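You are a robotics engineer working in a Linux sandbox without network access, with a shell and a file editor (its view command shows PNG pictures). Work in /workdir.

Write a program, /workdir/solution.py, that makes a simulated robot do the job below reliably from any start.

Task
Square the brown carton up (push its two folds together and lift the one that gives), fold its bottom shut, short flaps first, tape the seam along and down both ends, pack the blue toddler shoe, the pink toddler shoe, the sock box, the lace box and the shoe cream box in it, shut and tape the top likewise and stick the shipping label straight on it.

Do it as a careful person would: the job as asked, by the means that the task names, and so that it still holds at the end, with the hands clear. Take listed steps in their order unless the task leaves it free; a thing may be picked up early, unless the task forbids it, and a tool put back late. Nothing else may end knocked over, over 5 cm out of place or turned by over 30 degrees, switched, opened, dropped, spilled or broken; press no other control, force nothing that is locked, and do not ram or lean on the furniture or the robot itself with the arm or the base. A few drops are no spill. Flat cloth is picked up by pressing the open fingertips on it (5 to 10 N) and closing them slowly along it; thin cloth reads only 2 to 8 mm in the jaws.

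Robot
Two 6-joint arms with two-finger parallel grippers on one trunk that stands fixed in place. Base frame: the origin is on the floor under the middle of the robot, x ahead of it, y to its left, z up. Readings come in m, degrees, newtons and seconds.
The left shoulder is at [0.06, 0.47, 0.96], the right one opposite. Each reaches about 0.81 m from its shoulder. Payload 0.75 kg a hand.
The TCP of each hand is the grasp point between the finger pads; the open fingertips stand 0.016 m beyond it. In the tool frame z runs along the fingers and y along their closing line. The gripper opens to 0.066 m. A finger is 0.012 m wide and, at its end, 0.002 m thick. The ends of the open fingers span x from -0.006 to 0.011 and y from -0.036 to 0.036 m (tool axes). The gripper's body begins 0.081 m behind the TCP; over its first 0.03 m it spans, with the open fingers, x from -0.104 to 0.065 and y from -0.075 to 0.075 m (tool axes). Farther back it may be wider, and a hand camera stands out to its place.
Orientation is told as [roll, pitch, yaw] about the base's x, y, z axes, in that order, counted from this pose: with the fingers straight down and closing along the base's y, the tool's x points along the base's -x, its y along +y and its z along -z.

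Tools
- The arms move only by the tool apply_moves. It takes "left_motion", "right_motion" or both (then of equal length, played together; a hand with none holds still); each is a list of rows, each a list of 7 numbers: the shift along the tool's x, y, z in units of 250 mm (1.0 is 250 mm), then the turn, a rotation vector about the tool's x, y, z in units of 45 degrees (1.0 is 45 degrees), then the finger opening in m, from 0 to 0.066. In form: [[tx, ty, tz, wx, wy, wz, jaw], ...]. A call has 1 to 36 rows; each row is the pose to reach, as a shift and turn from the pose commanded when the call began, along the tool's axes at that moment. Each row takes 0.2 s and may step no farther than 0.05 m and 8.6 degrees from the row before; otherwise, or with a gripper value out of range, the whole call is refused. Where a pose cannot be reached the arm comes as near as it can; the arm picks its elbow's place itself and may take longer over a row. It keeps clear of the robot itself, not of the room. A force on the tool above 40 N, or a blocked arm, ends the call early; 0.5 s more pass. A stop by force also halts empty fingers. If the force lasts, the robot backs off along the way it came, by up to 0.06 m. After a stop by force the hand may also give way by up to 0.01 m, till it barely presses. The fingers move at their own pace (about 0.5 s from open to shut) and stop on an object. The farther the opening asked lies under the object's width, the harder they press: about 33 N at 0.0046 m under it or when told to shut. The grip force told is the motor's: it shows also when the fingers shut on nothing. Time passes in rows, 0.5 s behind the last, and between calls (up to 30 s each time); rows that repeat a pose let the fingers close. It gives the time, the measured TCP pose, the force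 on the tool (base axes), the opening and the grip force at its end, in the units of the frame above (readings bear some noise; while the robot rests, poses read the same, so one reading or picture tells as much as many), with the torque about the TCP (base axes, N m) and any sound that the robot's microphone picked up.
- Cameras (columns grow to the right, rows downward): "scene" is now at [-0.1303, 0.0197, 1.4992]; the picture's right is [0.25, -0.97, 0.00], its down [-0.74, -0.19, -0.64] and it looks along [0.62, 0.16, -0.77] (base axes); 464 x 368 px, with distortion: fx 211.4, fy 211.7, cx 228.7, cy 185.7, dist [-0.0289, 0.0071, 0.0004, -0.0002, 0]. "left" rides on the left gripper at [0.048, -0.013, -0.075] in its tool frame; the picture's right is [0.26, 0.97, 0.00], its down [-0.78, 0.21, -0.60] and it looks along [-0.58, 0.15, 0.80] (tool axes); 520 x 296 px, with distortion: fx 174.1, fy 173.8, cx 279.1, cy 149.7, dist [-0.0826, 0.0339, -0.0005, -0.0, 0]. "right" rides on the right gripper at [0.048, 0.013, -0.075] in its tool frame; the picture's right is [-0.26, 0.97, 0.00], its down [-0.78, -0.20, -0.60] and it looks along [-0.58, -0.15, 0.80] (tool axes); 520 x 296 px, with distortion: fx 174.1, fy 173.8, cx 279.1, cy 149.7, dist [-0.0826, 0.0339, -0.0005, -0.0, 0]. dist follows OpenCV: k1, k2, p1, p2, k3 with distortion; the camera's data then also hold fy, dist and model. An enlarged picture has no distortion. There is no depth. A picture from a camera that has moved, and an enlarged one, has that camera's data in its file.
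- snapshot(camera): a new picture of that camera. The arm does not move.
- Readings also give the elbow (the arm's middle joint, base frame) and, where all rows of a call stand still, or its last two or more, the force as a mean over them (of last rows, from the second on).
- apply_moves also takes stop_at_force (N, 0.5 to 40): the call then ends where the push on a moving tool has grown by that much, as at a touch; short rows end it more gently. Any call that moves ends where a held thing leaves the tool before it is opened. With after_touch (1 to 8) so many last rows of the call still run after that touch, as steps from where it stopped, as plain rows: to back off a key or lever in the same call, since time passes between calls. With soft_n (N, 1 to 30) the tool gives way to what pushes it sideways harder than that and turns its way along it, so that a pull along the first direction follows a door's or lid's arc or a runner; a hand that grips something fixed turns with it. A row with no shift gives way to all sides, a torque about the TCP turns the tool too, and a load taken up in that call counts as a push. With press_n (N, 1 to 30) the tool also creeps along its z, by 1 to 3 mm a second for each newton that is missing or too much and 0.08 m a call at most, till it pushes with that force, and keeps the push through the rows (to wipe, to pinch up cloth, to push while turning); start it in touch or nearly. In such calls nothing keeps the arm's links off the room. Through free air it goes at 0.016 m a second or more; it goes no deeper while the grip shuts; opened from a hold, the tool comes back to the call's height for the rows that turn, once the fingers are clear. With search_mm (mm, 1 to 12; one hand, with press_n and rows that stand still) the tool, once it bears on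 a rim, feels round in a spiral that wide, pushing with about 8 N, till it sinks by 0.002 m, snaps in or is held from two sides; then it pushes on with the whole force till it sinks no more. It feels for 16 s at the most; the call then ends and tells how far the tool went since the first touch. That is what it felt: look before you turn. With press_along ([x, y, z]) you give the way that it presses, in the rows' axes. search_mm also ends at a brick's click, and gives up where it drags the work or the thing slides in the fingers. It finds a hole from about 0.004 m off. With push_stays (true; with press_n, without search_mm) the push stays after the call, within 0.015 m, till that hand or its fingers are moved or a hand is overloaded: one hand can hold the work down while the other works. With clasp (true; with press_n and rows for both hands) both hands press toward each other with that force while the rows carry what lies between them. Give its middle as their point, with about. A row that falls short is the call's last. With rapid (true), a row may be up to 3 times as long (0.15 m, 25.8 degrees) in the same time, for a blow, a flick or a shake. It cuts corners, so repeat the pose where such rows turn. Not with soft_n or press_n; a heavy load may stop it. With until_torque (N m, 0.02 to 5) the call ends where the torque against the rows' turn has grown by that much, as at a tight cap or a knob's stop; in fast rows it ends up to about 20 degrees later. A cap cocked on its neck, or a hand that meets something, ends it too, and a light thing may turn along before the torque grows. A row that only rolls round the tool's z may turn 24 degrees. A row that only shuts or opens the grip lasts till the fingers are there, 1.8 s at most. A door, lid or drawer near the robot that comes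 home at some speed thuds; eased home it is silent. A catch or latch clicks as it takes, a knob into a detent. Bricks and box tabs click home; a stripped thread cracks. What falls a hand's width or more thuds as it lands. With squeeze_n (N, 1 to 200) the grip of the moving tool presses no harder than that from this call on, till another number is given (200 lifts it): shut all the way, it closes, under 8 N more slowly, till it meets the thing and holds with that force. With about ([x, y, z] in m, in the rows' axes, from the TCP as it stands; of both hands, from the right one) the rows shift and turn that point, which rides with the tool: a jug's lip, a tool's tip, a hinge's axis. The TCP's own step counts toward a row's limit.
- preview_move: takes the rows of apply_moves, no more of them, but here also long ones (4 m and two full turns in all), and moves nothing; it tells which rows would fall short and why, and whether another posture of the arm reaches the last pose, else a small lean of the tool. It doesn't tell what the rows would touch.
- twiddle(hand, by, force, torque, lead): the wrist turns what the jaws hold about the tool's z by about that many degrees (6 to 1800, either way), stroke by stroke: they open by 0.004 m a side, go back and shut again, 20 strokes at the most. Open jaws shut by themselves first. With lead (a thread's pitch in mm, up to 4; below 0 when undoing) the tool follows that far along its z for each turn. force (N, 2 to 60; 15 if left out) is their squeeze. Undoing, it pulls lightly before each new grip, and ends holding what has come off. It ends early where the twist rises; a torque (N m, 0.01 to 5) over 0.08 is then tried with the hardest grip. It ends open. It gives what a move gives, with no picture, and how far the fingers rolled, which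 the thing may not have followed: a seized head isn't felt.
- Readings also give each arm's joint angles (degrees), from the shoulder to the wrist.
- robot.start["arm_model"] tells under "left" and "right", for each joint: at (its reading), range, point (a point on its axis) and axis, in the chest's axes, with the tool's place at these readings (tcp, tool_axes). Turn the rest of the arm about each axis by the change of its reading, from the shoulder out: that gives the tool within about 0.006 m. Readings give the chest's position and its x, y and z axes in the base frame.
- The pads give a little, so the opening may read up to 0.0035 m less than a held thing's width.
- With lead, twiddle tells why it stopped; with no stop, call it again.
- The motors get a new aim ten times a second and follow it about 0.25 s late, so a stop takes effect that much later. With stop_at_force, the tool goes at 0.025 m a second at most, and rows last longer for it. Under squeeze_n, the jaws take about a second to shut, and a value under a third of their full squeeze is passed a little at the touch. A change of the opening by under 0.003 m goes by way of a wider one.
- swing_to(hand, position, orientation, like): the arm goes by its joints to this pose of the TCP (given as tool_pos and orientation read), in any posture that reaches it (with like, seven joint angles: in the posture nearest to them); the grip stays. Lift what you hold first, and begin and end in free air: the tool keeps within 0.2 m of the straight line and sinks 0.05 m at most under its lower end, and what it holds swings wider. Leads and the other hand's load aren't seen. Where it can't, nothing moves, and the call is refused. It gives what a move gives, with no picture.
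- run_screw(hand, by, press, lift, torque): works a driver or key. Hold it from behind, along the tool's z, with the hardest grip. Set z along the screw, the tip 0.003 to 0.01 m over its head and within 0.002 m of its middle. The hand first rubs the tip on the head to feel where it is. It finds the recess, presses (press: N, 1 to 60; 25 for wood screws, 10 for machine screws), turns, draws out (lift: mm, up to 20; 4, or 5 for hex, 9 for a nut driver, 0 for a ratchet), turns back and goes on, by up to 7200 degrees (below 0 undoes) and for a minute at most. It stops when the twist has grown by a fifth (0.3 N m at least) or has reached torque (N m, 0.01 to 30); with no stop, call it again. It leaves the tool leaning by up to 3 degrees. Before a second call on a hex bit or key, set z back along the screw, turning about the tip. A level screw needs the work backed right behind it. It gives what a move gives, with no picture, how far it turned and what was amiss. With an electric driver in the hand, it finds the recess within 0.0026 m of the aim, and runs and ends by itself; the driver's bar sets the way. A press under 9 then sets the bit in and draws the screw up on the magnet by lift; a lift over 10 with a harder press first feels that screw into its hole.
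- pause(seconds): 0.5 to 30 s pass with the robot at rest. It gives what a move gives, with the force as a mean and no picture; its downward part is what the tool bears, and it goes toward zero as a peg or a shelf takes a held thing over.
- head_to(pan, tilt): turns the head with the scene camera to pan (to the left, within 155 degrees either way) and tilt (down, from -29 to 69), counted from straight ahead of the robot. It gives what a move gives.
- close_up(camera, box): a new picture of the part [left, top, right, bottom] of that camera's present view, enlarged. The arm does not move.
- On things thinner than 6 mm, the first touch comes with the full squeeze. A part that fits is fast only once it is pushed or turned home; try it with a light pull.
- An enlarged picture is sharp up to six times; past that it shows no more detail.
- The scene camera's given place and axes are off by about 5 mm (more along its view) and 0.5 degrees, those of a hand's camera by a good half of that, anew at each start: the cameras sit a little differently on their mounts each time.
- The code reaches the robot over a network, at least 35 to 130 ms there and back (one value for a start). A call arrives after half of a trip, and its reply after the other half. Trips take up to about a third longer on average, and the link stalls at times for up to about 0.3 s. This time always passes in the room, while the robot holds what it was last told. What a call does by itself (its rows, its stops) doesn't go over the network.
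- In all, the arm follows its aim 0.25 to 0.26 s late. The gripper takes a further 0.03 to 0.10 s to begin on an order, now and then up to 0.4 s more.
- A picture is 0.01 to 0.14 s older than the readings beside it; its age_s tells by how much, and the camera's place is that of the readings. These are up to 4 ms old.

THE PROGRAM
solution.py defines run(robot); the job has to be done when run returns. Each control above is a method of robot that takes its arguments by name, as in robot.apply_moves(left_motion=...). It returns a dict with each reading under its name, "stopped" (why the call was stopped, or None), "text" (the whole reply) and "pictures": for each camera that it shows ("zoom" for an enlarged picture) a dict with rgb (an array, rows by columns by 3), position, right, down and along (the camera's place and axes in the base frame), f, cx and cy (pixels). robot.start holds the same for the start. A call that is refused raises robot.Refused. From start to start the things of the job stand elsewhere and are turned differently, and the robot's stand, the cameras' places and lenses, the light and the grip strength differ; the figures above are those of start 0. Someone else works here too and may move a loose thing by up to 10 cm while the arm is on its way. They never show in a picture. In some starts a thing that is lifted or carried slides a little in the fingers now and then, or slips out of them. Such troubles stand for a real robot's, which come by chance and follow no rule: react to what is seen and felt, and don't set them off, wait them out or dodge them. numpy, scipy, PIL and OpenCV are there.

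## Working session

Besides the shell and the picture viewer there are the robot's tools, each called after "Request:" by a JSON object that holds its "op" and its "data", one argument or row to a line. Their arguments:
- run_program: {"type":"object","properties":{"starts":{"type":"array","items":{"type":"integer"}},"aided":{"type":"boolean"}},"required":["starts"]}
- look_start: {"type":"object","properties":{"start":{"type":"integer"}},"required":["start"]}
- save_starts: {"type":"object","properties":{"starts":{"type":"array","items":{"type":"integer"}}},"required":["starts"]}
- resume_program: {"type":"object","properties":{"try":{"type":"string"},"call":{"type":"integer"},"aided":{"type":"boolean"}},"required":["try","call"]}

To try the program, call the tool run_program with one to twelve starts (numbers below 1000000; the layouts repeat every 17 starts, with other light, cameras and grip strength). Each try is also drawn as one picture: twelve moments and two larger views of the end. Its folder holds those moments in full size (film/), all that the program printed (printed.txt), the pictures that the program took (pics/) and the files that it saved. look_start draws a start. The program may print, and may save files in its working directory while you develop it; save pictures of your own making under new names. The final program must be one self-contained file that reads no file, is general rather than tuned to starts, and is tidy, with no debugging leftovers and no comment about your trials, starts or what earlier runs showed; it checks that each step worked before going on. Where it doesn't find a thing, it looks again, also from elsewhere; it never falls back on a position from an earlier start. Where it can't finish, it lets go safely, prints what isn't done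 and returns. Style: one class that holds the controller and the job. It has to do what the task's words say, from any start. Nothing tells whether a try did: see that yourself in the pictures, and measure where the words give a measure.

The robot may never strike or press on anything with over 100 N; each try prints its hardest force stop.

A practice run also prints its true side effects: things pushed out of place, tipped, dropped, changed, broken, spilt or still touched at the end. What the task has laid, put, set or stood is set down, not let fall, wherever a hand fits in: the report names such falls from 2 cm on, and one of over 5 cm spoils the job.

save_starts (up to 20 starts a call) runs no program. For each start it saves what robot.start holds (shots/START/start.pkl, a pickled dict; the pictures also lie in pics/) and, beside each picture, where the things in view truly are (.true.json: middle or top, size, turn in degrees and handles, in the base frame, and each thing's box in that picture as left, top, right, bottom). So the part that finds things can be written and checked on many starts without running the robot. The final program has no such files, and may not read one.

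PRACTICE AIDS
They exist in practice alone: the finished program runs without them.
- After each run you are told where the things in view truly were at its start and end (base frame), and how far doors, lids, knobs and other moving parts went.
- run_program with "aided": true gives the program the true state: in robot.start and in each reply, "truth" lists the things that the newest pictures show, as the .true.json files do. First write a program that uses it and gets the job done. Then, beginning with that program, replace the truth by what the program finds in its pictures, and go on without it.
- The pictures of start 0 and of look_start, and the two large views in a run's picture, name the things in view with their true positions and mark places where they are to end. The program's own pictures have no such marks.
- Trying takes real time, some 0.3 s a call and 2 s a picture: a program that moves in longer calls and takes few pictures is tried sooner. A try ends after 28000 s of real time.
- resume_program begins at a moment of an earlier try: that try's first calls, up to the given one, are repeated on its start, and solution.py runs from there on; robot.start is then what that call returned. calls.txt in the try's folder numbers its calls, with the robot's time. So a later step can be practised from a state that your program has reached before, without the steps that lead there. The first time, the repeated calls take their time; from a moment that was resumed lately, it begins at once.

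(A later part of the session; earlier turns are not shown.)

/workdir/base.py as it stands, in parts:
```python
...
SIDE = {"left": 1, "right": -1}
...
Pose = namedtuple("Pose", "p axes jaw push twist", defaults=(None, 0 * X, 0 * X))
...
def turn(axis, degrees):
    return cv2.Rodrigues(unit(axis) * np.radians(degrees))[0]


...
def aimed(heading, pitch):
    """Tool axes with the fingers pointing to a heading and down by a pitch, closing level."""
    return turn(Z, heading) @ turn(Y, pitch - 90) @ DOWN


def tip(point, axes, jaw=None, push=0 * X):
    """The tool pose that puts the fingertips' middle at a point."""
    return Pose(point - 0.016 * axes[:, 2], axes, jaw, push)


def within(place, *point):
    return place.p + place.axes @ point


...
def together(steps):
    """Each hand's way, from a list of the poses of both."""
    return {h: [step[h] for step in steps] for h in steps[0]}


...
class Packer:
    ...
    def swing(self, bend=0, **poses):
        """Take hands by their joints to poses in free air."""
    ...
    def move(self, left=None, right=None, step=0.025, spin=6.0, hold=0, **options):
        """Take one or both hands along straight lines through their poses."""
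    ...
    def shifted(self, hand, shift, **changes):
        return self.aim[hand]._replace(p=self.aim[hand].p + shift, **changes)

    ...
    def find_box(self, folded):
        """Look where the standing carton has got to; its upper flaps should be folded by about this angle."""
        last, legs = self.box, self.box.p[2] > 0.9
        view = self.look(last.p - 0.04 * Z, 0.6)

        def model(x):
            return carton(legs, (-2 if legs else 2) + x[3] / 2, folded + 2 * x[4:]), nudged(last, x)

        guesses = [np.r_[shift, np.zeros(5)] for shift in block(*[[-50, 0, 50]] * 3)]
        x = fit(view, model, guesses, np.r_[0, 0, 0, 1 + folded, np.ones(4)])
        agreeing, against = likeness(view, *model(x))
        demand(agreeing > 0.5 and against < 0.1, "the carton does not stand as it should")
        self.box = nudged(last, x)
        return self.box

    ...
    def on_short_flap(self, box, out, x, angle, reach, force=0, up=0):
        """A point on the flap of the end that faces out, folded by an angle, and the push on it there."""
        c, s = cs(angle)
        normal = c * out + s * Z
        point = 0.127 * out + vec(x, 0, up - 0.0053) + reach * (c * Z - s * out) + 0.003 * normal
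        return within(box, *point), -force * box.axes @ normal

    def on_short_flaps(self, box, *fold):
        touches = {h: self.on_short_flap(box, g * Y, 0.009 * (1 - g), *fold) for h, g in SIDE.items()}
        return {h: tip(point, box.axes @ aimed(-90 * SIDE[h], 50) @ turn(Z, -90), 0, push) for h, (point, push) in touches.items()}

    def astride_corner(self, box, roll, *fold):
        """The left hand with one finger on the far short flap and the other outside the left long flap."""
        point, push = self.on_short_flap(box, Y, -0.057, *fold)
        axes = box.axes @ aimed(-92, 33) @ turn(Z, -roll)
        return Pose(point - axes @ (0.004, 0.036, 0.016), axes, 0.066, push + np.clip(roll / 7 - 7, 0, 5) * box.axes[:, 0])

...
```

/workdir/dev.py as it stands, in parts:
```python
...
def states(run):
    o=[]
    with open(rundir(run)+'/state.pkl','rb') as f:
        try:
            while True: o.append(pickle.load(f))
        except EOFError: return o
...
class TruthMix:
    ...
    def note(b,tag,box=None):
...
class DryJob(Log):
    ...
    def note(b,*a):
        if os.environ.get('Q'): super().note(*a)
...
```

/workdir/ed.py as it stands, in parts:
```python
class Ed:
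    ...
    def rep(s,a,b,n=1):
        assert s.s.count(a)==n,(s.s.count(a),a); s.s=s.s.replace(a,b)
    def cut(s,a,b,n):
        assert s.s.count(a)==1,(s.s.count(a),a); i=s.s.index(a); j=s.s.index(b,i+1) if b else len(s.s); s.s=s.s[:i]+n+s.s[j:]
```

```bash
cd /workdir; sed -n 830,1150p base.py; cat lg ed.py zs.py
```

```text
    def square_up(self):
        """Push the folds together, lift the right one and go well past square, since the board springs back."""
        def go(*way, **options):
            self.move(**together([self.on_folds(*w) for w in way]), **options)
            self.note("folds")

        self.park(*HANDS)
        (fold, rack), goal = self.find_tube(), self.racking_place()
        start = 90 + rack
        if start < 10:
            fold, start = self.find("flat carton"), 0
        self.swing(**self.on_folds(fold, start, 0, 0.014, 0.12))
        self.move(**self.on_folds(fold, start, 0, 0.014, 0.03))
        self.settle(*HANDS)
        go((fold, start, 0, 0.014), (fold, start), step=0.006)
        opening = ((0, 0, 12), (0, 8, 20), (0, 20, 24), (0.1, 32, 16), (0.2, 42, 9))
        go((fold, start, 5), *[(partway(fold, goal, t), a, force) for t, a, force in opening if a >= start], step=0.006)
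        angle = max(start, 42)
        go(*[(partway(fold, goal, t), angle, 7) for t in (0.4, 0.7, 1)], step=0.012)
        self.places["flat carton"] = goal
        go(*[(goal, a, 6) for a in np.linspace(angle, 93, 4)], step=0.012)
        go(*[(goal, a, 6) for a in (102, 111, 120)], step=0.012)
        go((goal, 130, 6), (goal, 137, 7), step=0.012)
        self.call("pause", seconds=15)
        go((goal, 125, 2), (goal, 110, 1), (goal, 93), step=0.012)
        go((goal, 85, 0, 0.004), (goal, 85, 0, 0.04, 0.03), (goal, 80, 0, 0.07, 0.2), step=0.015)
        demand(self.find_tube()[1] > -13, "the carton is not square")

    def stand_up(self):
        """Pinch the bottom's short flaps and stand the carton on its other end."""
        fold, rack = self.find_tube()
        start, goal = lying(fold, rack), Place(vec(0.345, 0.03, UPENDED.p[2]), turn(Z, -8))

        def pinch(t, jaw, out=0, up=0):
            place, (c, s) = partway(start, goal, t), cs(90 * t)
            place.p[2] = TABLE + 0.0885 * c + 0.198 * s + up
            return {h: tip(within(place, 0.045, 0.127 * g + 0.045 * cs(rack)[1], 0.05 + out),
                           place.axes @ aimed(0, 112), jaw) for h, g in SIDE.items()}

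        self.swing(**pinch(0, 0.06, 0.05, 0.13))
        self.move(**together([pinch(0, 0.06, 0.05), pinch(0, 0.06)]), step=0.015)
        self.move(**pinch(0, 0))
        self.note("pinch")
        demand(min(map(self.width, HANDS)) > 0.001, "a flap is not in the fingers")
        self.move(**together([pinch(t, 0, up=0.02) for t in np.linspace(0, 1, 10)]), step=0.02, spin=5)
        self.move(**pinch(1, 0, up=-0.003), step=0.006)
        self.note("stood")
        self.box = goal
        self.move(**pinch(1, 0.05))
        self.move(**pinch(1, 0.05, 0.06))

    def slide(self, goal):
        """Draw the open carton to another place by its upright short flaps."""
        def pinch(place, up, jaw):
            return {h: tip(within(place, 0, 0.131 * g, 0.048 + up), place.axes @ turn(X, -8 * g) @ DOWN, jaw)
                    for h, g in SIDE.items()}

        for _ in range(3):
            self.park(*HANDS)
            box = self.find_box(0)
            if np.linalg.norm(box.p - goal.p) < 0.015 and angle_between(box.axes, goal.axes) < 4.5:
                return
            self.swing(**pinch(box, 0.07, 0.05))
            for way in ([(box, 0, 0.05)], [(box, 0, 0)], [(partway(box, goal, i / 6), 0.003, 0) for i in range(7)],
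                        [(goal, 0, 0.04)], [(goal, 0.07, 0.04)]):
                self.move(**together([pinch(*w) for w in way]), step=0.014)
            self.box = goal
        raise RuntimeError("the carton does not follow the hands")

    def turn_over(self):
        """Clasp the carton by its ends, roll it upright in the air and set it down for packing."""
        box = self.find_box(90)
        start, goal = Place(box.p - 0.068 * Z, box.axes), Place(PACKING.p - 0.047 * Z, PACKING.axes)
        aloft = Place(vec(0.365, 0.08, 1.0), UPENDED.axes)

        def clasp(place, roll, pitch, force=0, out=0, up=0):
            right = place.axes @ aimed(90, pitch) @ turn(Z, roll)
            left = place.axes @ aimed(-72, pitch) @ turn(Z, 270 - roll)
            return {"right": Pose(within(place, 0, -0.13 - out, up) - right @ FINGERTIP, right, 0.066, force * place.axes[:, 1]),
                    "left": Pose(within(place, 0, 0.131 + out, up) - left @ FINGERTIP, left, 0, -force * place.axes[:, 1])}

        ready = clasp(start, 180, 36, 0, 0.04, 0.11)
        self.swing(left=ready["left"])
        self.swing(right=ready["right"], bend=-1)
        self.move(**clasp(start, 180, 36, 0, 0.02))
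        self.move(**together([clasp(start, 180, 36), clasp(start, 180, 36, 11)]), step=0.005)
        self.move(**together([clasp(start, 180, 30, 11, up=0.05)] + [clasp(aloft, r, 0, 11) for r in range(180, -1, -30)]),
                  step=0.015)
        self.note("rolled")
        self.move(**together([clasp(goal, 0, 30, 11, up=0.05), clasp(goal, 0, 34, 11)]), step=0.012)
        self.note("down")
        self.box = PACKING
        self.move(**together([clasp(goal, 0, 34), clasp(goal, 0, 34, 0, 0.012, 0.03), clasp(goal, 0, 34, 0, 0.05, 0.2)]), step=0.012)
        self.park(*HANDS)
        self.find_box(0)

    # ---- flaps ----

    def on_short_flap(self, box, out, x, angle, reach, force=0, up=0):
        """A point on the flap of the end that faces out, folded by an angle, and the push on it there."""
        c, s = cs(angle)
        normal = c * out + s * Z
        point = 0.127 * out + vec(x, 0, up - 0.0053) + reach * (c * Z - s * out) + 0.003 * normal
        return within(box, *point), -force * box.axes @ normal

    def on_short_flaps(self, box, *fold):
        touches = {h: self.on_short_flap(box, g * Y, 0.009 * (1 - g), *fold) for h, g in SIDE.items()}
        return {h: tip(point, box.axes @ aimed(-90 * SIDE[h], 50) @ turn(Z, -90), 0, push) for h, (point, push) in touches.items()}

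    def astride_corner(self, box, roll, *fold):
        """The left hand with one finger on the far short flap and the other outside the left long flap."""
        point, push = self.on_short_flap(box, Y, -0.057, *fold)
        axes = box.axes @ aimed(-92, 33) @ turn(Z, -roll)
        return Pose(point - axes @ (0.004, 0.036, 0.016), axes, 0.066, push + np.clip(roll / 7 - 7, 0, 5) * box.axes[:, 0])

    def on_left_flap(self, box, x, y, z, inward=0, down=0, pitch=45):
        """The left hand's outer finger on the left long flap, with the other one beyond the far end."""
        axes = box.axes @ aimed(-92, pitch) @ turn(Z, -100)
        return Pose(within(box, x, y, z) - axes @ (0.004, -0.033, 0.016), axes, 0.066, box.axes @ (inward, 0, -down))

    def on_right_flap(self, box, x, z, inward=0, down=0):
        return tip(within(box, x, 0.058, z), box.axes @ aimed(130, 40), 0, box.axes @ (-inward, 0, -down))

    def shut(self):
        """Fold the short flaps, then the long ones, and leave the right hand astride the seam."""
        box = self.box
        arc = ((0, 0.058, 0), (30, 0.058, 2), (60, 0.05, 4), (80, 0.045, 5), (104, 0.04, 6))
        clear = self.on_short_flaps(box, 90, 0.01, 0, 0.12)
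        self.swing(**self.on_short_flaps(box, -20, 0.06, 0, 0.06))
        self.move(**self.on_short_flaps(box, -20, 0.06))
        self.move(**together([self.on_short_flaps(box, *a) for a in arc]), step=0.008)
        self.note("shorts")
        self.move(clear["left"])
        self.swing(left=self.astride_corner(box, 35, 30, 0.03, 0, 0.09))
        self.move(self.astride_corner(box, 35, 30, 0.03))
        self.move([self.astride_corner(box, 35, *a) for a in ((55, 0.03, 2), (80, 0.029, 6), (102, 0.028, 9))], step=0.008)
        self.note("astride")
        self.move([self.astride_corner(box, roll, 102, 0.028, 9) for roll in (50, 65, 80, 95, 110)])
        self.note("rolled")
        self.move([self.on_left_flap(box, *w) for w in ((-0.03, 0.1, 0.048, 4, 3, 33), (-0.029, 0.1, 0.036, 2, 4, 38))], step=0.008)
        self.note("out")
        self.move(right=clear["right"])
        self.move([self.on_left_flap(box, *w) for w in ((-0.027, 0.098, 0.02, 1, 6), (-0.027, 0.095, 0, 0, 15))], step=0.008)
        self.note("left")
        self.swing(right=self.on_right_flap(box, 0.115, 0.13))
        self.move(right=self.on_right_flap(box, 0.115, 0.07))
        way = ((0.09, 0.07), (0.08, 0.07, 4), (0.04, 0.054, 4, 2), (0.026, 0.03, 2, 6), (0.027, 0, 0, 12))
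        self.move(right=[self.on_right_flap(box, *w) for w in way], step=0.008)
        self.note("right")
        axes = self.aim["right"].axes
        self.move(right=[self.shifted("right", jaw / 2 * axes[:, 1], jaw=jaw, push=-8 * Z) for jaw in np.linspace(0, 0.066, 9)])
        self.move(right=self.shifted("right", 0, push=-18 * Z))
        self.move([self.on_left_flap(box, -0.027, y, z) for y, z in ((0.1, 0.02), (0.15, 0.1))])
        self.note("held")

    # ---- tape ----

    def gun_tilted(self, gun, angle, up=0, borne=0.7):
        """The left hand's pose with the gun's handle raised by an angle over its nose on the bench."""
        axes, (c, s) = gun.axes @ turn(Y, angle), cs(angle)
        grip = within(gun, *GUN_GRIP) + (0.2 * s + 0.019 * (c - 1) + up) * Z - gun.axes[:, 0] * angle / 1500
        tool = axes @ self.held.axes.T
        return Pose(grip + axes @ (GUN_ROLLER - GUN_GRIP) - tool @ self.held.p, tool, 0, borne * GUN_WEIGHT)

    def gun_at(self, box, y, z, lean, push=(0, 0), x=0):
        """The left hand's pose that puts the roller there, with the gun leaning along the seam."""
        axes = box.axes @ turn(X, -lean) @ np.column_stack([-Z, -Y, -X]) @ self.held.axes.T
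        push = box.axes @ (0, *push)
        return eased("left", Pose(within(box, x, y, z) - axes @ self.held.p, axes, 0, push + GUN_WEIGHT,
                                  np.cross(axes @ self.held.p, push + 1.5 * Z)), self.held.p)

    def find_roller(self):
        """Look how the gun sits in the fingers."""
        self.settle("left")
        p, axes = self.measured("left")
        pivot, last = p + axes @ within(self.held, *GUN_GRIP - GUN_ROLLER), axes @ self.held.axes
        view = self.look(pivot - last @ GUN_GRIP, 0.42)

        def model(x):
            turned = last @ Rot.from_rotvec(x[3:] / 2, degrees=True).as_matrix()
            return GUN, Place(pivot + last @ x[:3] / 1000 - turned @ GUN_GRIP, turned)

        gun = model(fit(view, model, [vec(0, 0, 0, 0, a, 0) for a in (-30, 0, 30)], vec(2, 20, 3, 2, 0.1, 2)))[1]
        demand(convincing(view, GUN, gun), "the tape gun is not in the fingers")
        self.held = Place(axes.T @ (within(gun, *GUN_ROLLER) - p), axes.T @ gun.axes)

    def grip_gun(self, gun, slant):
        grip = Pose(within(gun, *GUN_GRIP), gun.axes @ slant, 0.054)
        self.swing(left=grip._replace(p=grip.p + 0.22 * Z))
        self.move(left=grip._replace(p=grip.p + 0.05 * Z))
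        self.settle("left")
        self.unmoved("left", "tape gun")
        self.move(left=grip, step=0.01)
        self.grip("left", 0)

    def slide_gun(self, goal):
        """Draw the gun over the bench to a place, unless it lies there."""
        for _ in range(3):
            self.park("left")
            gun = self.find("tape gun")
            if np.linalg.norm(gun.p - goal.p) < 0.025 and angle_between(gun.axes, goal.axes) < 7:
                return gun
            self.grip_gun(gun, DOWN)
            places = [partway(gun, goal, t) for t in (0.33, 0.67, 1)]
            self.move([Pose(within(place, *GUN_GRIP), place.axes @ DOWN) for place in places], step=0.012, spin=4)
            self.places["tape gun"] = goal
            self.grip("left", 0.054)
            self.move(self.shifted("left", 0.15 * Z))
        raise RuntimeError("the tape gun does not follow the hand")

    def fetch_gun(self):
        """Take the gun backhanded; for that its nose has to point well to the left of the arm."""
        x, y, _ = self.gun_home.p - SHOULDER["left"]
        gun = self.slide_gun(Place(self.gun_home.p, turn(Z, np.degrees(np.arctan2(y, x)) + 22)))
        self.grip_gun(gun, GUN_SLANT)
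        self.held = Place(GUN_SLANT.T @ (GUN_ROLLER - GUN_GRIP), GUN_SLANT.T)
        self.move(left=[self.gun_tilted(gun, a) for a in (15, 30, 45, 58, 70)] + [self.gun_tilted(gun, 70, 0.05)], step=0.015)
        return gun

    def lay_gun_down(self, gun):
        self.move(left=self.gun_tilted(gun, 70, 0.05, 1))
        self.move(left=[self.gun_tilted(gun, a, 0.004) for a in (70, 58, 45, 30, 15)] + [self.gun_tilted(gun, 0, 0, 0)], step=0.015)
        self.grip("left", 0.054)
        self.move(left=self.shifted("left", 0.25 * Z))

    def tape(self):
        def roll(*way, step=0.005):
            self.move(left=[self.gun_at(box, *w) for w in way], step=step, spin=4 if step < 0.01 else 6)
            self.note("roll", box)

        gun, box = self.fetch_gun(), self.box
        roll((0.2, 0.03, 10, (0, 0), -0.08), step=0.025)
        self.find_roller()
        box = self.find_box(90)
        lean = -45 if box.p[2] > 0.9 else -27
        roll((0.05, 0.035, 0, (0, 0), -0.12), (-0.1, 0.035, -10, (0, 0), -0.1), (-0.16, 0.035, -20), (-0.158, -0.01, lean),
             step=0.025)
        self.find_roller()
        roll((-0.152, -0.052, lean), (-0.141, -0.052, lean), (-0.141, -0.052, lean, (5, 0)))
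        roll((-0.141, -0.007, -40, (5, 0)))
        roll((-0.141, 0.005, -40, (3, 0)), (-0.138, 0.02, -35, (1, 0)), (-0.105, 0.024, -15), (-0.105, 0.0125, -10, (0, -5)),
             (-0.08, 0.0125, 0, (1, -6)))
        aside = tip(within(box, 0.062, 0, 0.02), box.axes @ aimed(140, 40), 0)
        self.move(right=[self.shifted("right", 0.02 * Z, push=0 * Z), aside, aside._replace(p=aside.p - 0.02 * Z, push=-15 * Z)])
        roll((0, 0.012, 20, (1, -6)), (0.11, 0.012, 52, (1, -6)))
        roll((0.13, 0.016, 60), (0.143, 0.016, 65), (0.146, 0.005, 72), (0.141, 0, 72, (-3, 0)), (0.141, -0.013, 72, (-5, 0)),
             (0.141, -0.052, 72, (-6, 0)))
        roll(*[(0.141, -0.052, lean, (-4, 0)) for lean in (62, 52, 42, 32, 22)])
        roll((0.16, -0.045, 22), (0.17, 0.02, 15), (0.2, 0.03, 10, (0, 0), -0.08), step=0.025)
        self.find_roller()
        self.move(right=self.shifted("right", 0.1 * Z, push=0 * Z))
        self.lay_gun_down(gun)
        self.park(*HANDS)

    # ---- label ----

    def turn_aside(self):
        """Push the taped carton round, away from the label's feeder."""
        box = self.find_box(90)
        way = [tip(within(box, *point), box.axes @ aimed(-20, 65), 0) for point in (
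            (-0.115, 0.08, 0.08), (-0.115, 0.08, -0.04), (-0.04, 0.1, -0.04), (0.05, 0.09, -0.04), (0.03, 0.11, -0.04),
            (0.03, 0.11, 0.08))]
        self.swing(left=way[0])
        self.move(way[1:], step=0.012)
        self.park("left")

    def stick_label(self):
        label, box = self.find("label"), self.find_box(90)

        def pinch(place, x, z, pitch, jaw=0):
            return tip(within(place, x, 0, z), place.axes @ aimed(0, pitch) @ turn(Z, -90), jaw)

        def dab(x, y, up=0, force=0):
            return tip(within(spot, x, y, up), box.axes @ aimed(180, 50), 0, -force * Z)

        self.swing(left=pinch(label, -0.08, 0.14, 10, 0.03), bend=-1)
        self.move(pinch(label, -0.08, 0, 30, 0.03))
        self.settle("left")
        self.unmoved("left", "label")
        self.move(pinch(label, -0.044, 0.002, 30, 0.03), step=0.008)
        self.grip("left", 0)
        self.move([pinch(label, -0.06, 0.02, 30), pinch(label, -0.1, 0.05, 25), pinch(label, -0.14, 0.15, 10)], step=0.01)
        spot = Place(within(box, -0.0435, 0, 0), box.axes @ turn(Z, 90))
        self.move(pinch(spot, -0.045, 0.09, 10))
        self.settle("left")
        self.look(spot.p + 0.07 * Z, 0.3)
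        self.move([pinch(spot, -0.045, 0.055, 18), pinch(spot, -0.042, 0.03, 28), pinch(spot, -0.042, 0.015, 35)], step=0.008)
        self.swing(right=dab(0.035, 0, 0.1))
        self.move(right=[dab(0.035, 0, 0.01), dab(0.035, 0, 0.004, 8)], step=0.012)
        self.grip("left", 0.014)
        self.move([pinch(spot, -0.08, 0.018, 35, 0.014), pinch(spot, -0.14, 0.08, 35, 0.014)], step=0.008)
        self.park("left")
        self.move(right=dab(0.035, 0, 0.025))
        for y, x in product((0, -0.026, 0.026), (0.045, 0.015, -0.015, -0.045)):
            self.move(right=[dab(x, y, 0.025), dab(x, y, 0.004), dab(x, y, 0.004, 8)], step=0.012)
            self.move(right=dab(x, y, 0.025))
        self.park("right")
        self.look(spot.p, 0.3)

    # ---- the job ----

    def steps(self):
        """What is to be done, in order: (words, method, arguments)."""
        return [("check the cameras and arms", self.calibrate),
                ("make room", self.make_room),
                ("square the carton up", self.square_up),
                ("stand it on end", self.stand_up),
                ("slide", self.slide, UPENDED),
                ("shut", self.shut),
                ("tape", self.tape),
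                ("turn it upright", self.turn_over),
                *[(f"pack the {name}", self.pack, name, roll) for name, roll in zip(GOODS, (22, -22, -30, 0, 30))],
                ("slide", self.slide, CLOSING),
                ("shut", self.shut),
                ("tape", self.tape),
                ("put the tape gun back", lambda: self.slide_gun(self.gun_home)),
                ("turn the carton aside", self.turn_aside),
                ("stick the label on", self.stick_label)]
#!/bin/bash
# lg RUN [lines]
for d in /workdir/runs/$(printf %03d $1)*; do echo $(basename $d); cut -c1-190 $d/log.txt | tail -${2:-60}; done
class Ed:
    def __init__(s,f='/workdir/base.py'): s.f=f; s.s=open(f).read()
    def __enter__(s): return s
    def __exit__(s,t,*a):
        if t is None: open(s.f,'w').write(s.s)
    def rep(s,a,b,n=1):
        assert s.s.count(a)==n,(s.s.count(a),a); s.s=s.s.replace(a,b)
    def cut(s,a,b,n):
        assert s.s.count(a)==1,(s.s.count(a),a); i=s.s.index(a); j=s.s.index(b,i+1) if b else len(s.s); s.s=s.s[:i]+n+s.s[j:]
from dev import *
# zs.py RUN[_startS] cols width a:b | i,j,k  (indices into the zoom pictures)
r=sys.argv[1]; fs=sorted(glob.glob(rundir(int(r) if r.isdigit() else r)+'/pics/*zoom.png'),key=lambda f:int(os.path.basename(f).split('_')[0]))
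a=sys.argv[4]; fs=eval(f'fs[{a}]') if ':' in a else [fs[int(i)] for i in a.split(',')]
fs+=[sorted(glob.glob(os.path.dirname(fs[0])+'/../film/*'))[int(i)] for i in sys.argv[5:]]
sheet([cv2.imread(f)[...,::-1] for f in fs],int(sys.argv[2]),int(sys.argv[3]))
```

```bash
cd /workdir; ./lg 82; ./lg 78 70 | sed -n 1,70p | grep -n -A14 "shut" | head -30; export OMP_NUM_THREADS=1; python zs.py 82 3 520 -6:
```

```text
082_start14
== 5 shut @253
[259] shorts box[355 87 939] -42 tilt0 rack88 l107 r100 f-2 b-2 L e[1 -4 0] F[2 -3 6] w0 R e[4 3 1] F[0 1 6] w0
[265] astride box[354 86 939] -42 tilt0 rack88 l103 r103 f-1 b-2 L e[0 0 2] F[1 1 14] w65 R e[2 2 -1] F[0 3 4] w0
[267] rolled box[369 73 938] -42 tilt0 rack88 l99 r104 f44 b-1 L e[2 0 4] F[-8 -2 9] w65 R e[3 1 -3] F[1 2 4] w0
[269] out box[381 72 938] -48 tilt0 rack88 l98 r108 f36 b-1 L e[4 -19 13] F[-2 -4 11] w64 R e[3 2 -3] F[-0 2 4] w0
STOP 271 stopped in row 6 (left hand): the force on the tool passed its limit at 42 N (the readings
ERR RuntimeError('stopped in row 6 (left hand): the force on the tool passed its limit at 42 N (the readings are from after the stop); the commanded pose is now the measured one') ['shut:972
21:== 5 shut @252
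22-[257] shorts box[0.371 0.097 0.939] -44 tilt0 rack92 l103 r101 f1 b-0 L e[0 -3 2] F[-0 1 11] w65 R e[0 4 2] F[-1 3 7] w0
23-[259] rolled box[0.378 0.091 0.938] -44 tilt0 rack92 l99 r105 f38 b-0 L e[-3 -3 4] F[-10 -1 8] w65 R e[7 4 -1] F[2 0 6] w0
24-[265] half box[0.374 0.083 0.939] -45 tilt0 rack90 l99 r86 f36 b42 L e[-1 -6 5] F[-8 -2 9] w65 R e[12 2 -1] F[8 -1 2] w0
25:[267] shut box[0.375 0.083 0.939] -45 tilt0 rack90 l98 r90 f36 b90 L e[-1 -6 4] F[-4 -1 8] w65 R e[-4 1 7] F[-1 3 16] w0
26-[273] half box[0.379 0.078 0.938] -45 tilt0 rack90 l90 r90 f29 b90 L e[0 -2 3] F[-6 -0 2] w0 R e[1 1 6] F[0 0 16] w0
27:[275] shut box[0.373 0.084 0.939] -45 tilt0 rack90 l90 r90 f90 b90 L e[3 -4 8] F[1 1 15] w0 R e[1 1 7] F[-1 1 15] w0
28-== 6 tape @278
29- glance [-0 3] 2 [0.72 0.05]
30-[292] roll box[0.373 0.084 0.938] -45 tilt0 rack90 l90 r90 f90 b90 L e[-2 1 -1] F[5 3 -2] w22 roller[-37 210 14] lean9 side8 inhand[156 48 145]
31-held [157 38 142] true [156 49 145] 1
32- box [368 86] -46 true [373 84] -45
33-[297] roll box[0.373 0.084 0.938] -45 tilt0 rack90 l90 r90 f90 b90 L e[-1 -6 12] F[-3 3 -5] w22 roller[-3 -157 4] lean-46 side2 inhand[161 45 144]
34-held [161 44 145] true [162 44 144] 1
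35-[301] roll box[0.373 0.084 0.938] -45 tilt0 rack90 l90 r90 f90 b90 L e[2 2 1] F[5 -12 -4] w22 roller[1 -142 -50] lean-44 side2 inhand[160 38 147]
36-!! 302 heard rip
37-[303] roll box[0.373 0.084 0.938] -45 tilt0 rack90 l90 r90 f90 b90 L e[4 2 0] F[0 -3 -6] w22 roller[3 -141 -6] lean-39 side1 inhand[160 36 147]
38-!! 305 heard snap, rip
39-[306] roll box[0.373 0.084 0.938] -45 tilt0 rack90 l90 r90 f90 b90 L e[-4 -20 3] F[5 -9 2] w22 roller[-5 -110 13] lean4 side-0 inhand[162 39 148]
40-!! 307 heard rip
41-STOP 308 stopped in row 31 (left hand): the arm was blocked; the commanded pose is now the measured
```

View /workdir/pics/a.png

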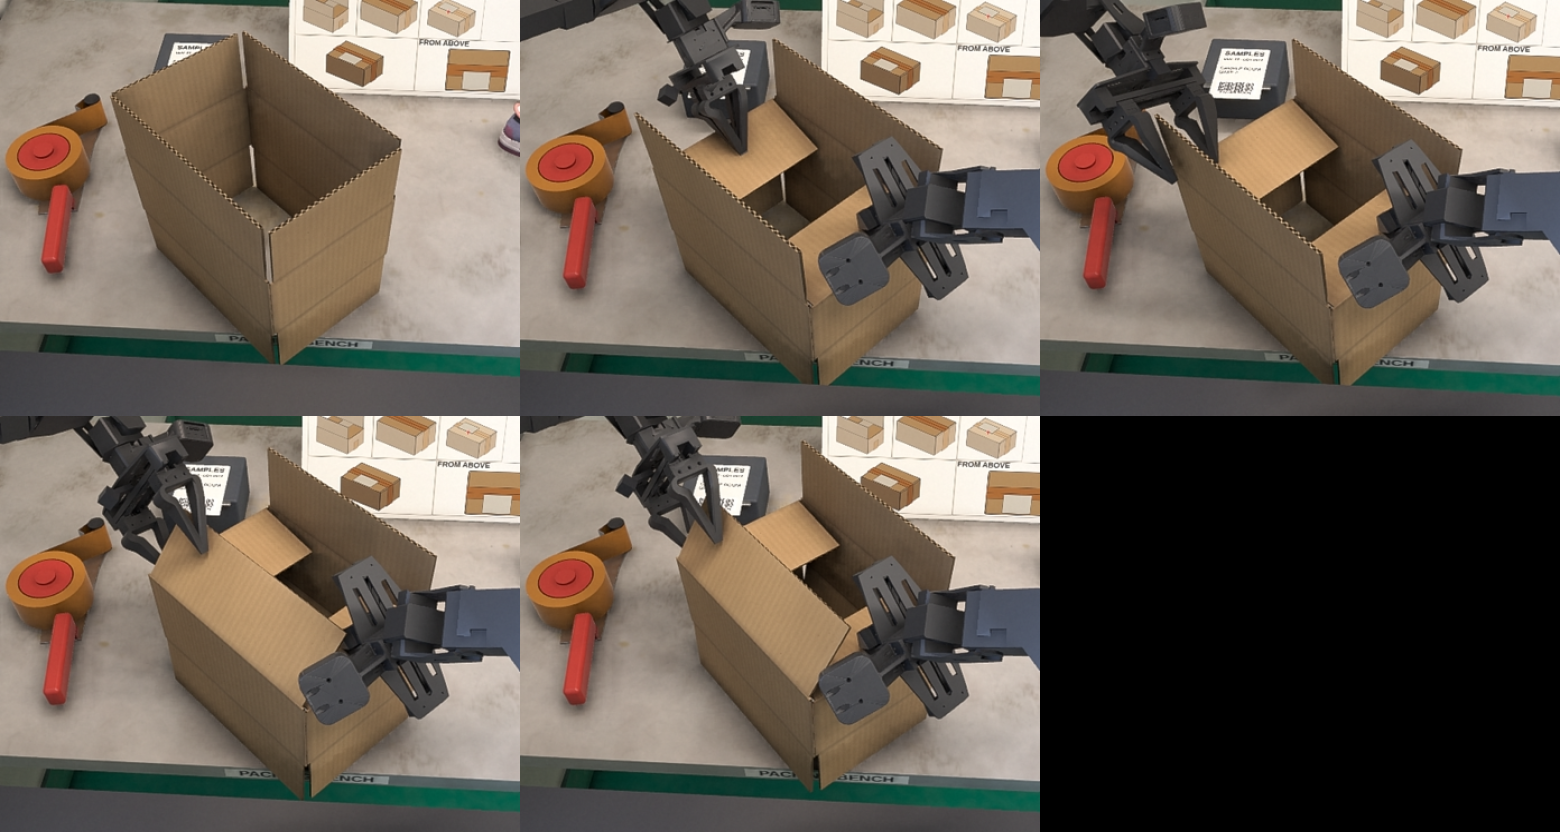

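```bash
cd /workdir; export OMP_NUM_THREADS=1; cat > /tmp/e.py <<'E'
import sys; sys.path.insert(0,'/workdir')
from ed import Ed
with Ed() as e:
    e.cut('    def astride_corner(','    # ---- tape ----','''    def astride_corner(self, box, roll, *fold):
        """The left hand with one finger on the far short flap and the other outside the left long flap."""
        point, push = self.on_short_flap(box, Y, -0.055, *fold)
        axes = box.axes @ aimed(-92, 33) @ turn(Z, -roll)
        return Pose(point - axes @ (0.004, 0.036, 0.016), axes, 0.066, push + np.clip(roll / 7 - 7, 0, 5) * box.axes[:, 0])

    def on_long_flap(self, hand, x, z, inward=0, down=0):
        g = SIDE[hand]
        return tip(within(self.box, -g * x, 0.066 + 0.008 * g, z), self.box.axes @ aimed(52 - 78 * g, 40), 0,
                   self.box.axes @ (g * inward, 0, -down))

    def fold_long_flap(self, hand):
        way = ((0.09, 0.07), (0.08, 0.07, 4), (0.04, 0.054, 4, 2), (0.026, 0.03, 2, 6), (0.027, 0, 0, 16))
        self.swing(**{hand: self.on_long_flap(hand, 0.125, 0.13)})
        self.move(**{hand: self.on_long_flap(hand, 0.125, 0.07)})
        self.move(**{hand: [self.on_long_flap(hand, *w) for w in way]}, step=0.008)
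        self.note(hand)

    def shut(self):
        """Fold the short flaps, then the long ones, and leave the right hand astride the seam."""
        box = self.box
        arc = ((0, 0.058, 0), (30, 0.058, 2), (60, 0.05, 4), (80, 0.045, 5), (104, 0.04, 6))
        clear = self.on_short_flaps(box, 90, 0.01, 0, 0.12)
        self.swing(**self.on_short_flaps(box, -20, 0.06, 0, 0.06))
        self.move(**self.on_short_flaps(box, -20, 0.06))
        self.move(**together([self.on_short_flaps(box, *a) for a in arc]), step=0.008)
        self.note("shorts")
        self.move(clear["left"])
        self.swing(left=self.astride_corner(box, 35, 30, 0.03, 0, 0.09))
        self.move(self.astride_corner(box, 35, 30, 0.03))
        self.move([self.astride_corner(box, 35, *a) for a in ((55, 0.03, 2), (80, 0.029, 6), (100, 0.028, 17))], step=0.008)
        self.note("astride")
        self.move([self.astride_corner(box, roll, 100, 0.028, 20) for roll in (50, 65, 80, 95, 108)])
        self.note("rolled")
        self.move(right=clear["right"])
        box = self.find_box((95, 0, 90, 50))
        self.fold_long_flap("right")
        self.move([self.astride_corner(box, roll, 90, *w) for roll, *w in ((85, 0.028, 4), (65, 0.028, 0, 0.006), (65, -0.05, 0, 0.04))],
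                  step=0.012)
        self.move(self.shifted("left", 0.09 * Z))
        self.note("out")
        self.find_box((90, 90, 90, 30))
        self.fold_long_flap("left")
        axes = self.aim["right"].axes
        self.move(right=[self.shifted("right", jaw / 2 * axes[:, 1], jaw=jaw, push=-8 * Z) for jaw in np.linspace(0, 0.066, 9)])
        self.move(right=self.shifted("right", 0, push=-18 * Z))
        self.move([self.on_long_flap("left", x, z) for x, z in ((0.035, 0.02), (0.1, 0.12))])
        self.note("held")

''')
    e.rep('''(-2 if legs else 2) + x[3] / 2, folded + 2 * x[4:])''','''(-2 if legs else 2) + x[3] / 2, 2 * x[4:] + folded)''')
    e.rep('1 + folded, np.ones(4)','1 + np.mean(folded), np.ones(4)')
    e.rep('should be folded by about this angle','should be folded by about these angles')
E
python /tmp/e.py; python dryall.py 14 0 5 | grep ERR
```

```text
(no output)
```

Request:
{"op": "resume_program", "data": {
  "try": "080_start14",
  "call": 252,
  "aided": true
}}

```text
start 14: the program ran to its end; ended at 577 s after 54 calls; force stops 0; side effects: pk carton back bottom is still touched; pk carton front bottom is still touched; pk gun is still touched; picture: runs/083_start14/film.png
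truly, at the start (base frame, m): blue toddler shoe middle [0.444, -0.457, 0.781], turned 1.0 degrees; brown carton inside top [0.405, 0.13, 0.828], turned -90.0 degrees; pink toddler shoe middle [0.594, -0.331, 0.781], turned -108.0 degrees; sock box middle [0.459, -0.301, 0.756], turned 68.0 degrees; lace box middle [0.327, -0.352, 0.752], turned -81.0 degrees; shoe cream box middle [0.485, -0.392, 0.757], turned -89.0 degrees; shipping label middle [0.685, 0.235, 0.815], turned -90.0 degrees; brown carton back bottom flap middle [0.356, -0.04, 0.752], turned to 0.0 degrees (shut 90.0, open 0.0); brown carton front bottom flap middle [0.356, 0.13, 0.742], turned to 0.0 degrees (shut 90.0, open 0.0); brown carton right wall middle [0.455, -0.08, 0.745], turned to 2.0 degrees (shut 90.0, open 0.0); brown carton right bottom flap middle [0.36, -0.08, 0.745], turned to -0.0 degrees (shut 90.0, open 0.0); brown carton left bottom flap middle [0.36, 0.17, 0.749], turned to 0.0 degrees (shut 90.0, open 0.0); brown carton back wall middle [0.455, -0.04, 0.752], turned to 178.0 degrees (shut 90.0, open 0.0); brown carton left wall middle [0.455, 0.17, 0.749], turned to 2.0 degrees (shut 90.0, open 0.0); brown carton back top flap middle [0.554, -0.04, 0.752], turned to 0.0 degrees (shut 90.0, open 0.0); brown carton front top flap middle [0.554, 0.13, 0.742], turned to 0.0 degrees (shut 90.0, open 0.0)
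truly, at the end (base frame, m): brown carton middle [0.287, 0.15, 0.881], turned -133.0 degrees; blue toddler shoe middle [0.444, -0.457, 0.781], turned 1.0 degrees; brown carton inside top [0.35, 0.09, 0.931], turned -133.0 degrees; pink toddler shoe middle [0.594, -0.331, 0.781], turned -108.0 degrees; sock box middle [0.577, -0.49, 0.756], turned 170.0 degrees; lace box middle [0.327, -0.352, 0.752], turned -81.0 degrees; shoe cream box middle [0.485, -0.392, 0.757], turned -89.0 degrees; shipping label middle [0.685, 0.235, 0.815], turned -90.0 degrees; brown carton back bottom flap middle [0.381, 0.059, 0.941], turned to 85.4 degrees (shut 90.0, open 0.0); brown carton left bottom flap middle [0.406, 0.151, 0.934], turned to 89.6 degrees (shut 90.0, open 0.0); brown carton front bottom flap middle [0.318, 0.12, 0.939], turned to 86.9 degrees (shut 90.0, open 0.0); red tape gun middle [0.3, 0.196, 1.109], turned 131.0 degrees; brown carton back wall middle [0.412, 0.029, 0.881], turned to 90.7 degrees (shut 90.0, open 0.0); brown carton right bottom flap middle [0.292, 0.028, 0.934], turned to 89.5 degrees (shut 90.0, open 0.0); brown carton left wall middle [0.436, 0.182, 0.881], turned to 89.3 degrees (shut 90.0, open 0.0); brown carton right wall middle [0.262, -0.003, 0.881], turned to 89.3 degrees (shut 90.0, open 0.0)
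truly, parts that move: brown carton back bottom flap turns from 90 (shut) to 0 (open) degrees: 0 at the start, -1.5 to 90.3 on the way, 85.4 at the end; brown carton front bottom flap turns from 90 (shut) to 0 (open) degrees: 0 at the start, -1.5 to 90.3 on the way, 86.9 at the end; brown carton right wall turns from 90 (shut) to 0 (open) degrees: 2 at the start, 2 to 89.3 on the way, 89.3 at the end; brown carton right bottom flap turns from 90 (shut) to 0 (open) degrees: -0 at the start, -0.7 to 105.1 on the way, 89.5 at the end; brown carton left bottom flap turns from 90 (shut) to 0 (open) degrees: 0 at the start, -0.5 to 107 on the way, 89.6 at the end; brown carton back wall turns from 90 (shut) to 0 (open) degrees: 178 at the start, 90.7 to 178 on the way, 90.7 at the end; brown carton left wall turns from 90 (shut) to 0 (open) degrees: 2 at the start, 2 to 89.3 on the way, 89.3 at the end; brown carton back top flap turns from 90 (shut) to 0 (open) degrees: 0 at the start, -2.3 to 0.8 on the way, -1.2 at the end
ERR RuntimeError('stopped in row 12 (left hand): the arm was blocked (upper arm on something outside); the commanded pose is now the measured one') ['extra:10', 'roll:6', 'move:503', 'demand:408'] 306
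```

```bash
cd /workdir; ./lg 83
```

```text
083_start14
== 5 shut @253
[259] shorts box[355 86 939] -42 tilt0 rack88 l107 r100 f-2 b-2 L e[1 -4 -0] F[1 -3 6] w0 R e[3 3 1] F[0 3 6] w0
[265] astride box[353 86 939] -42 tilt0 rack88 l104 r104 f-2 b-2 L e[1 1 1] F[1 1 20] w64 R e[2 1 -2] F[-0 1 5] w0
[267] rolled box[353 86 939] -42 tilt0 rack88 l98 r105 f56 b-1 L e[5 0 2] F[-1 -3 18] w64 R e[2 1 -2] F[1 0 4] w0
 box [348 89] -43 true [353 86] -42
[274] right box[350 89 939] -43 tilt0 rack89 l98 r90 f57 b90 L e[4 1 2] F[-1 -2 19] w64 R e[3 1 6] F[1 3 16] w0
[277] out box[349 90 939] -43 tilt0 rack89 l90 r90 f32 b90 L e[2 0 -4] F[0 0 -3] w66 R e[2 1 6] F[0 2 18] w0
 box [346 92] -44 true [349 90] -43
[283] left box[348 90 939] -43 tilt0 rack89 l90 r90 f90 b90 L e[3 -2 8] F[-1 1 20] w0 R e[1 1 6] F[-0 2 18] w0
[287] held box[349 90 939] -43 tilt0 rack89 l90 r90 f90 b90 L e[1 -2 2] F[-0 -0 -2] w0 R e[3 -0 6] F[-0 1 17] w66
 glance [-0 2] 1 [0.75 0.05]
[300] lift L e[-1 -0 -2] F[0 0 -7] w22 roller[-89 266 -133] lean-19 side18 inhand[181 43 78] M-0.02 w21.6
[302] roll L e[-3 2 3] F[3 2 -4] w22 roller[-75 221 30] lean7 side-6 inhand[168 51 91] M0.15 w21.6
held [172 36 84] true [167 50 91] 2
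 box [345 91] -44 true [349 90] -43
STOP 306 stopped in row 12 (left hand): the arm was blocked (upper arm on something outside); the c
ERR RuntimeError('stopped in row 12 (left hand): the arm was blocked (upper arm on something outside); the commanded pose is now the measured one') ['extra:10', 'roll:6', 'move:503', 'demand
```

```bash
cd /workdir; export OMP_NUM_THREADS=1; python zs.py 83 3 520 -2,-1 -1; python -c "
from dev import *
for t,s,r in states(83)[-5:]: print(r['left_joint angles'], r['left_tool_pos'], r['left_elbow'])"
```

```text
[23.5, 23.9, 0.0, 134.6, -111.4, 12.9, -42.1] [0.4182, 0.3599, 0.7559] [0.2211, 0.4, 1.2101]
[10.1, 20.9, 0.0, 86.1, 11.1, 108.5, -161.0] [0.3828, 0.3753, 0.9722] [0.2202, 0.441, 1.2189]
[11.1, -16.8, 0.0, 107.7, 47.8, 44.9, -50.9] [0.4427, 0.2885, 1.1625] [0.0311, 0.4762, 1.2639]
[11.1, -16.8, 0.0, 107.7, 47.4, 44.7, -50.4] [0.443, 0.2895, 1.1622] [0.0311, 0.4762, 1.2639]
[57.9, -36.5, 0.0, 125.4, -36.2, 27.3, 38.9] [0.2911, 0.2038, 1.172] [-0.009, 0.5811, 1.237]
```

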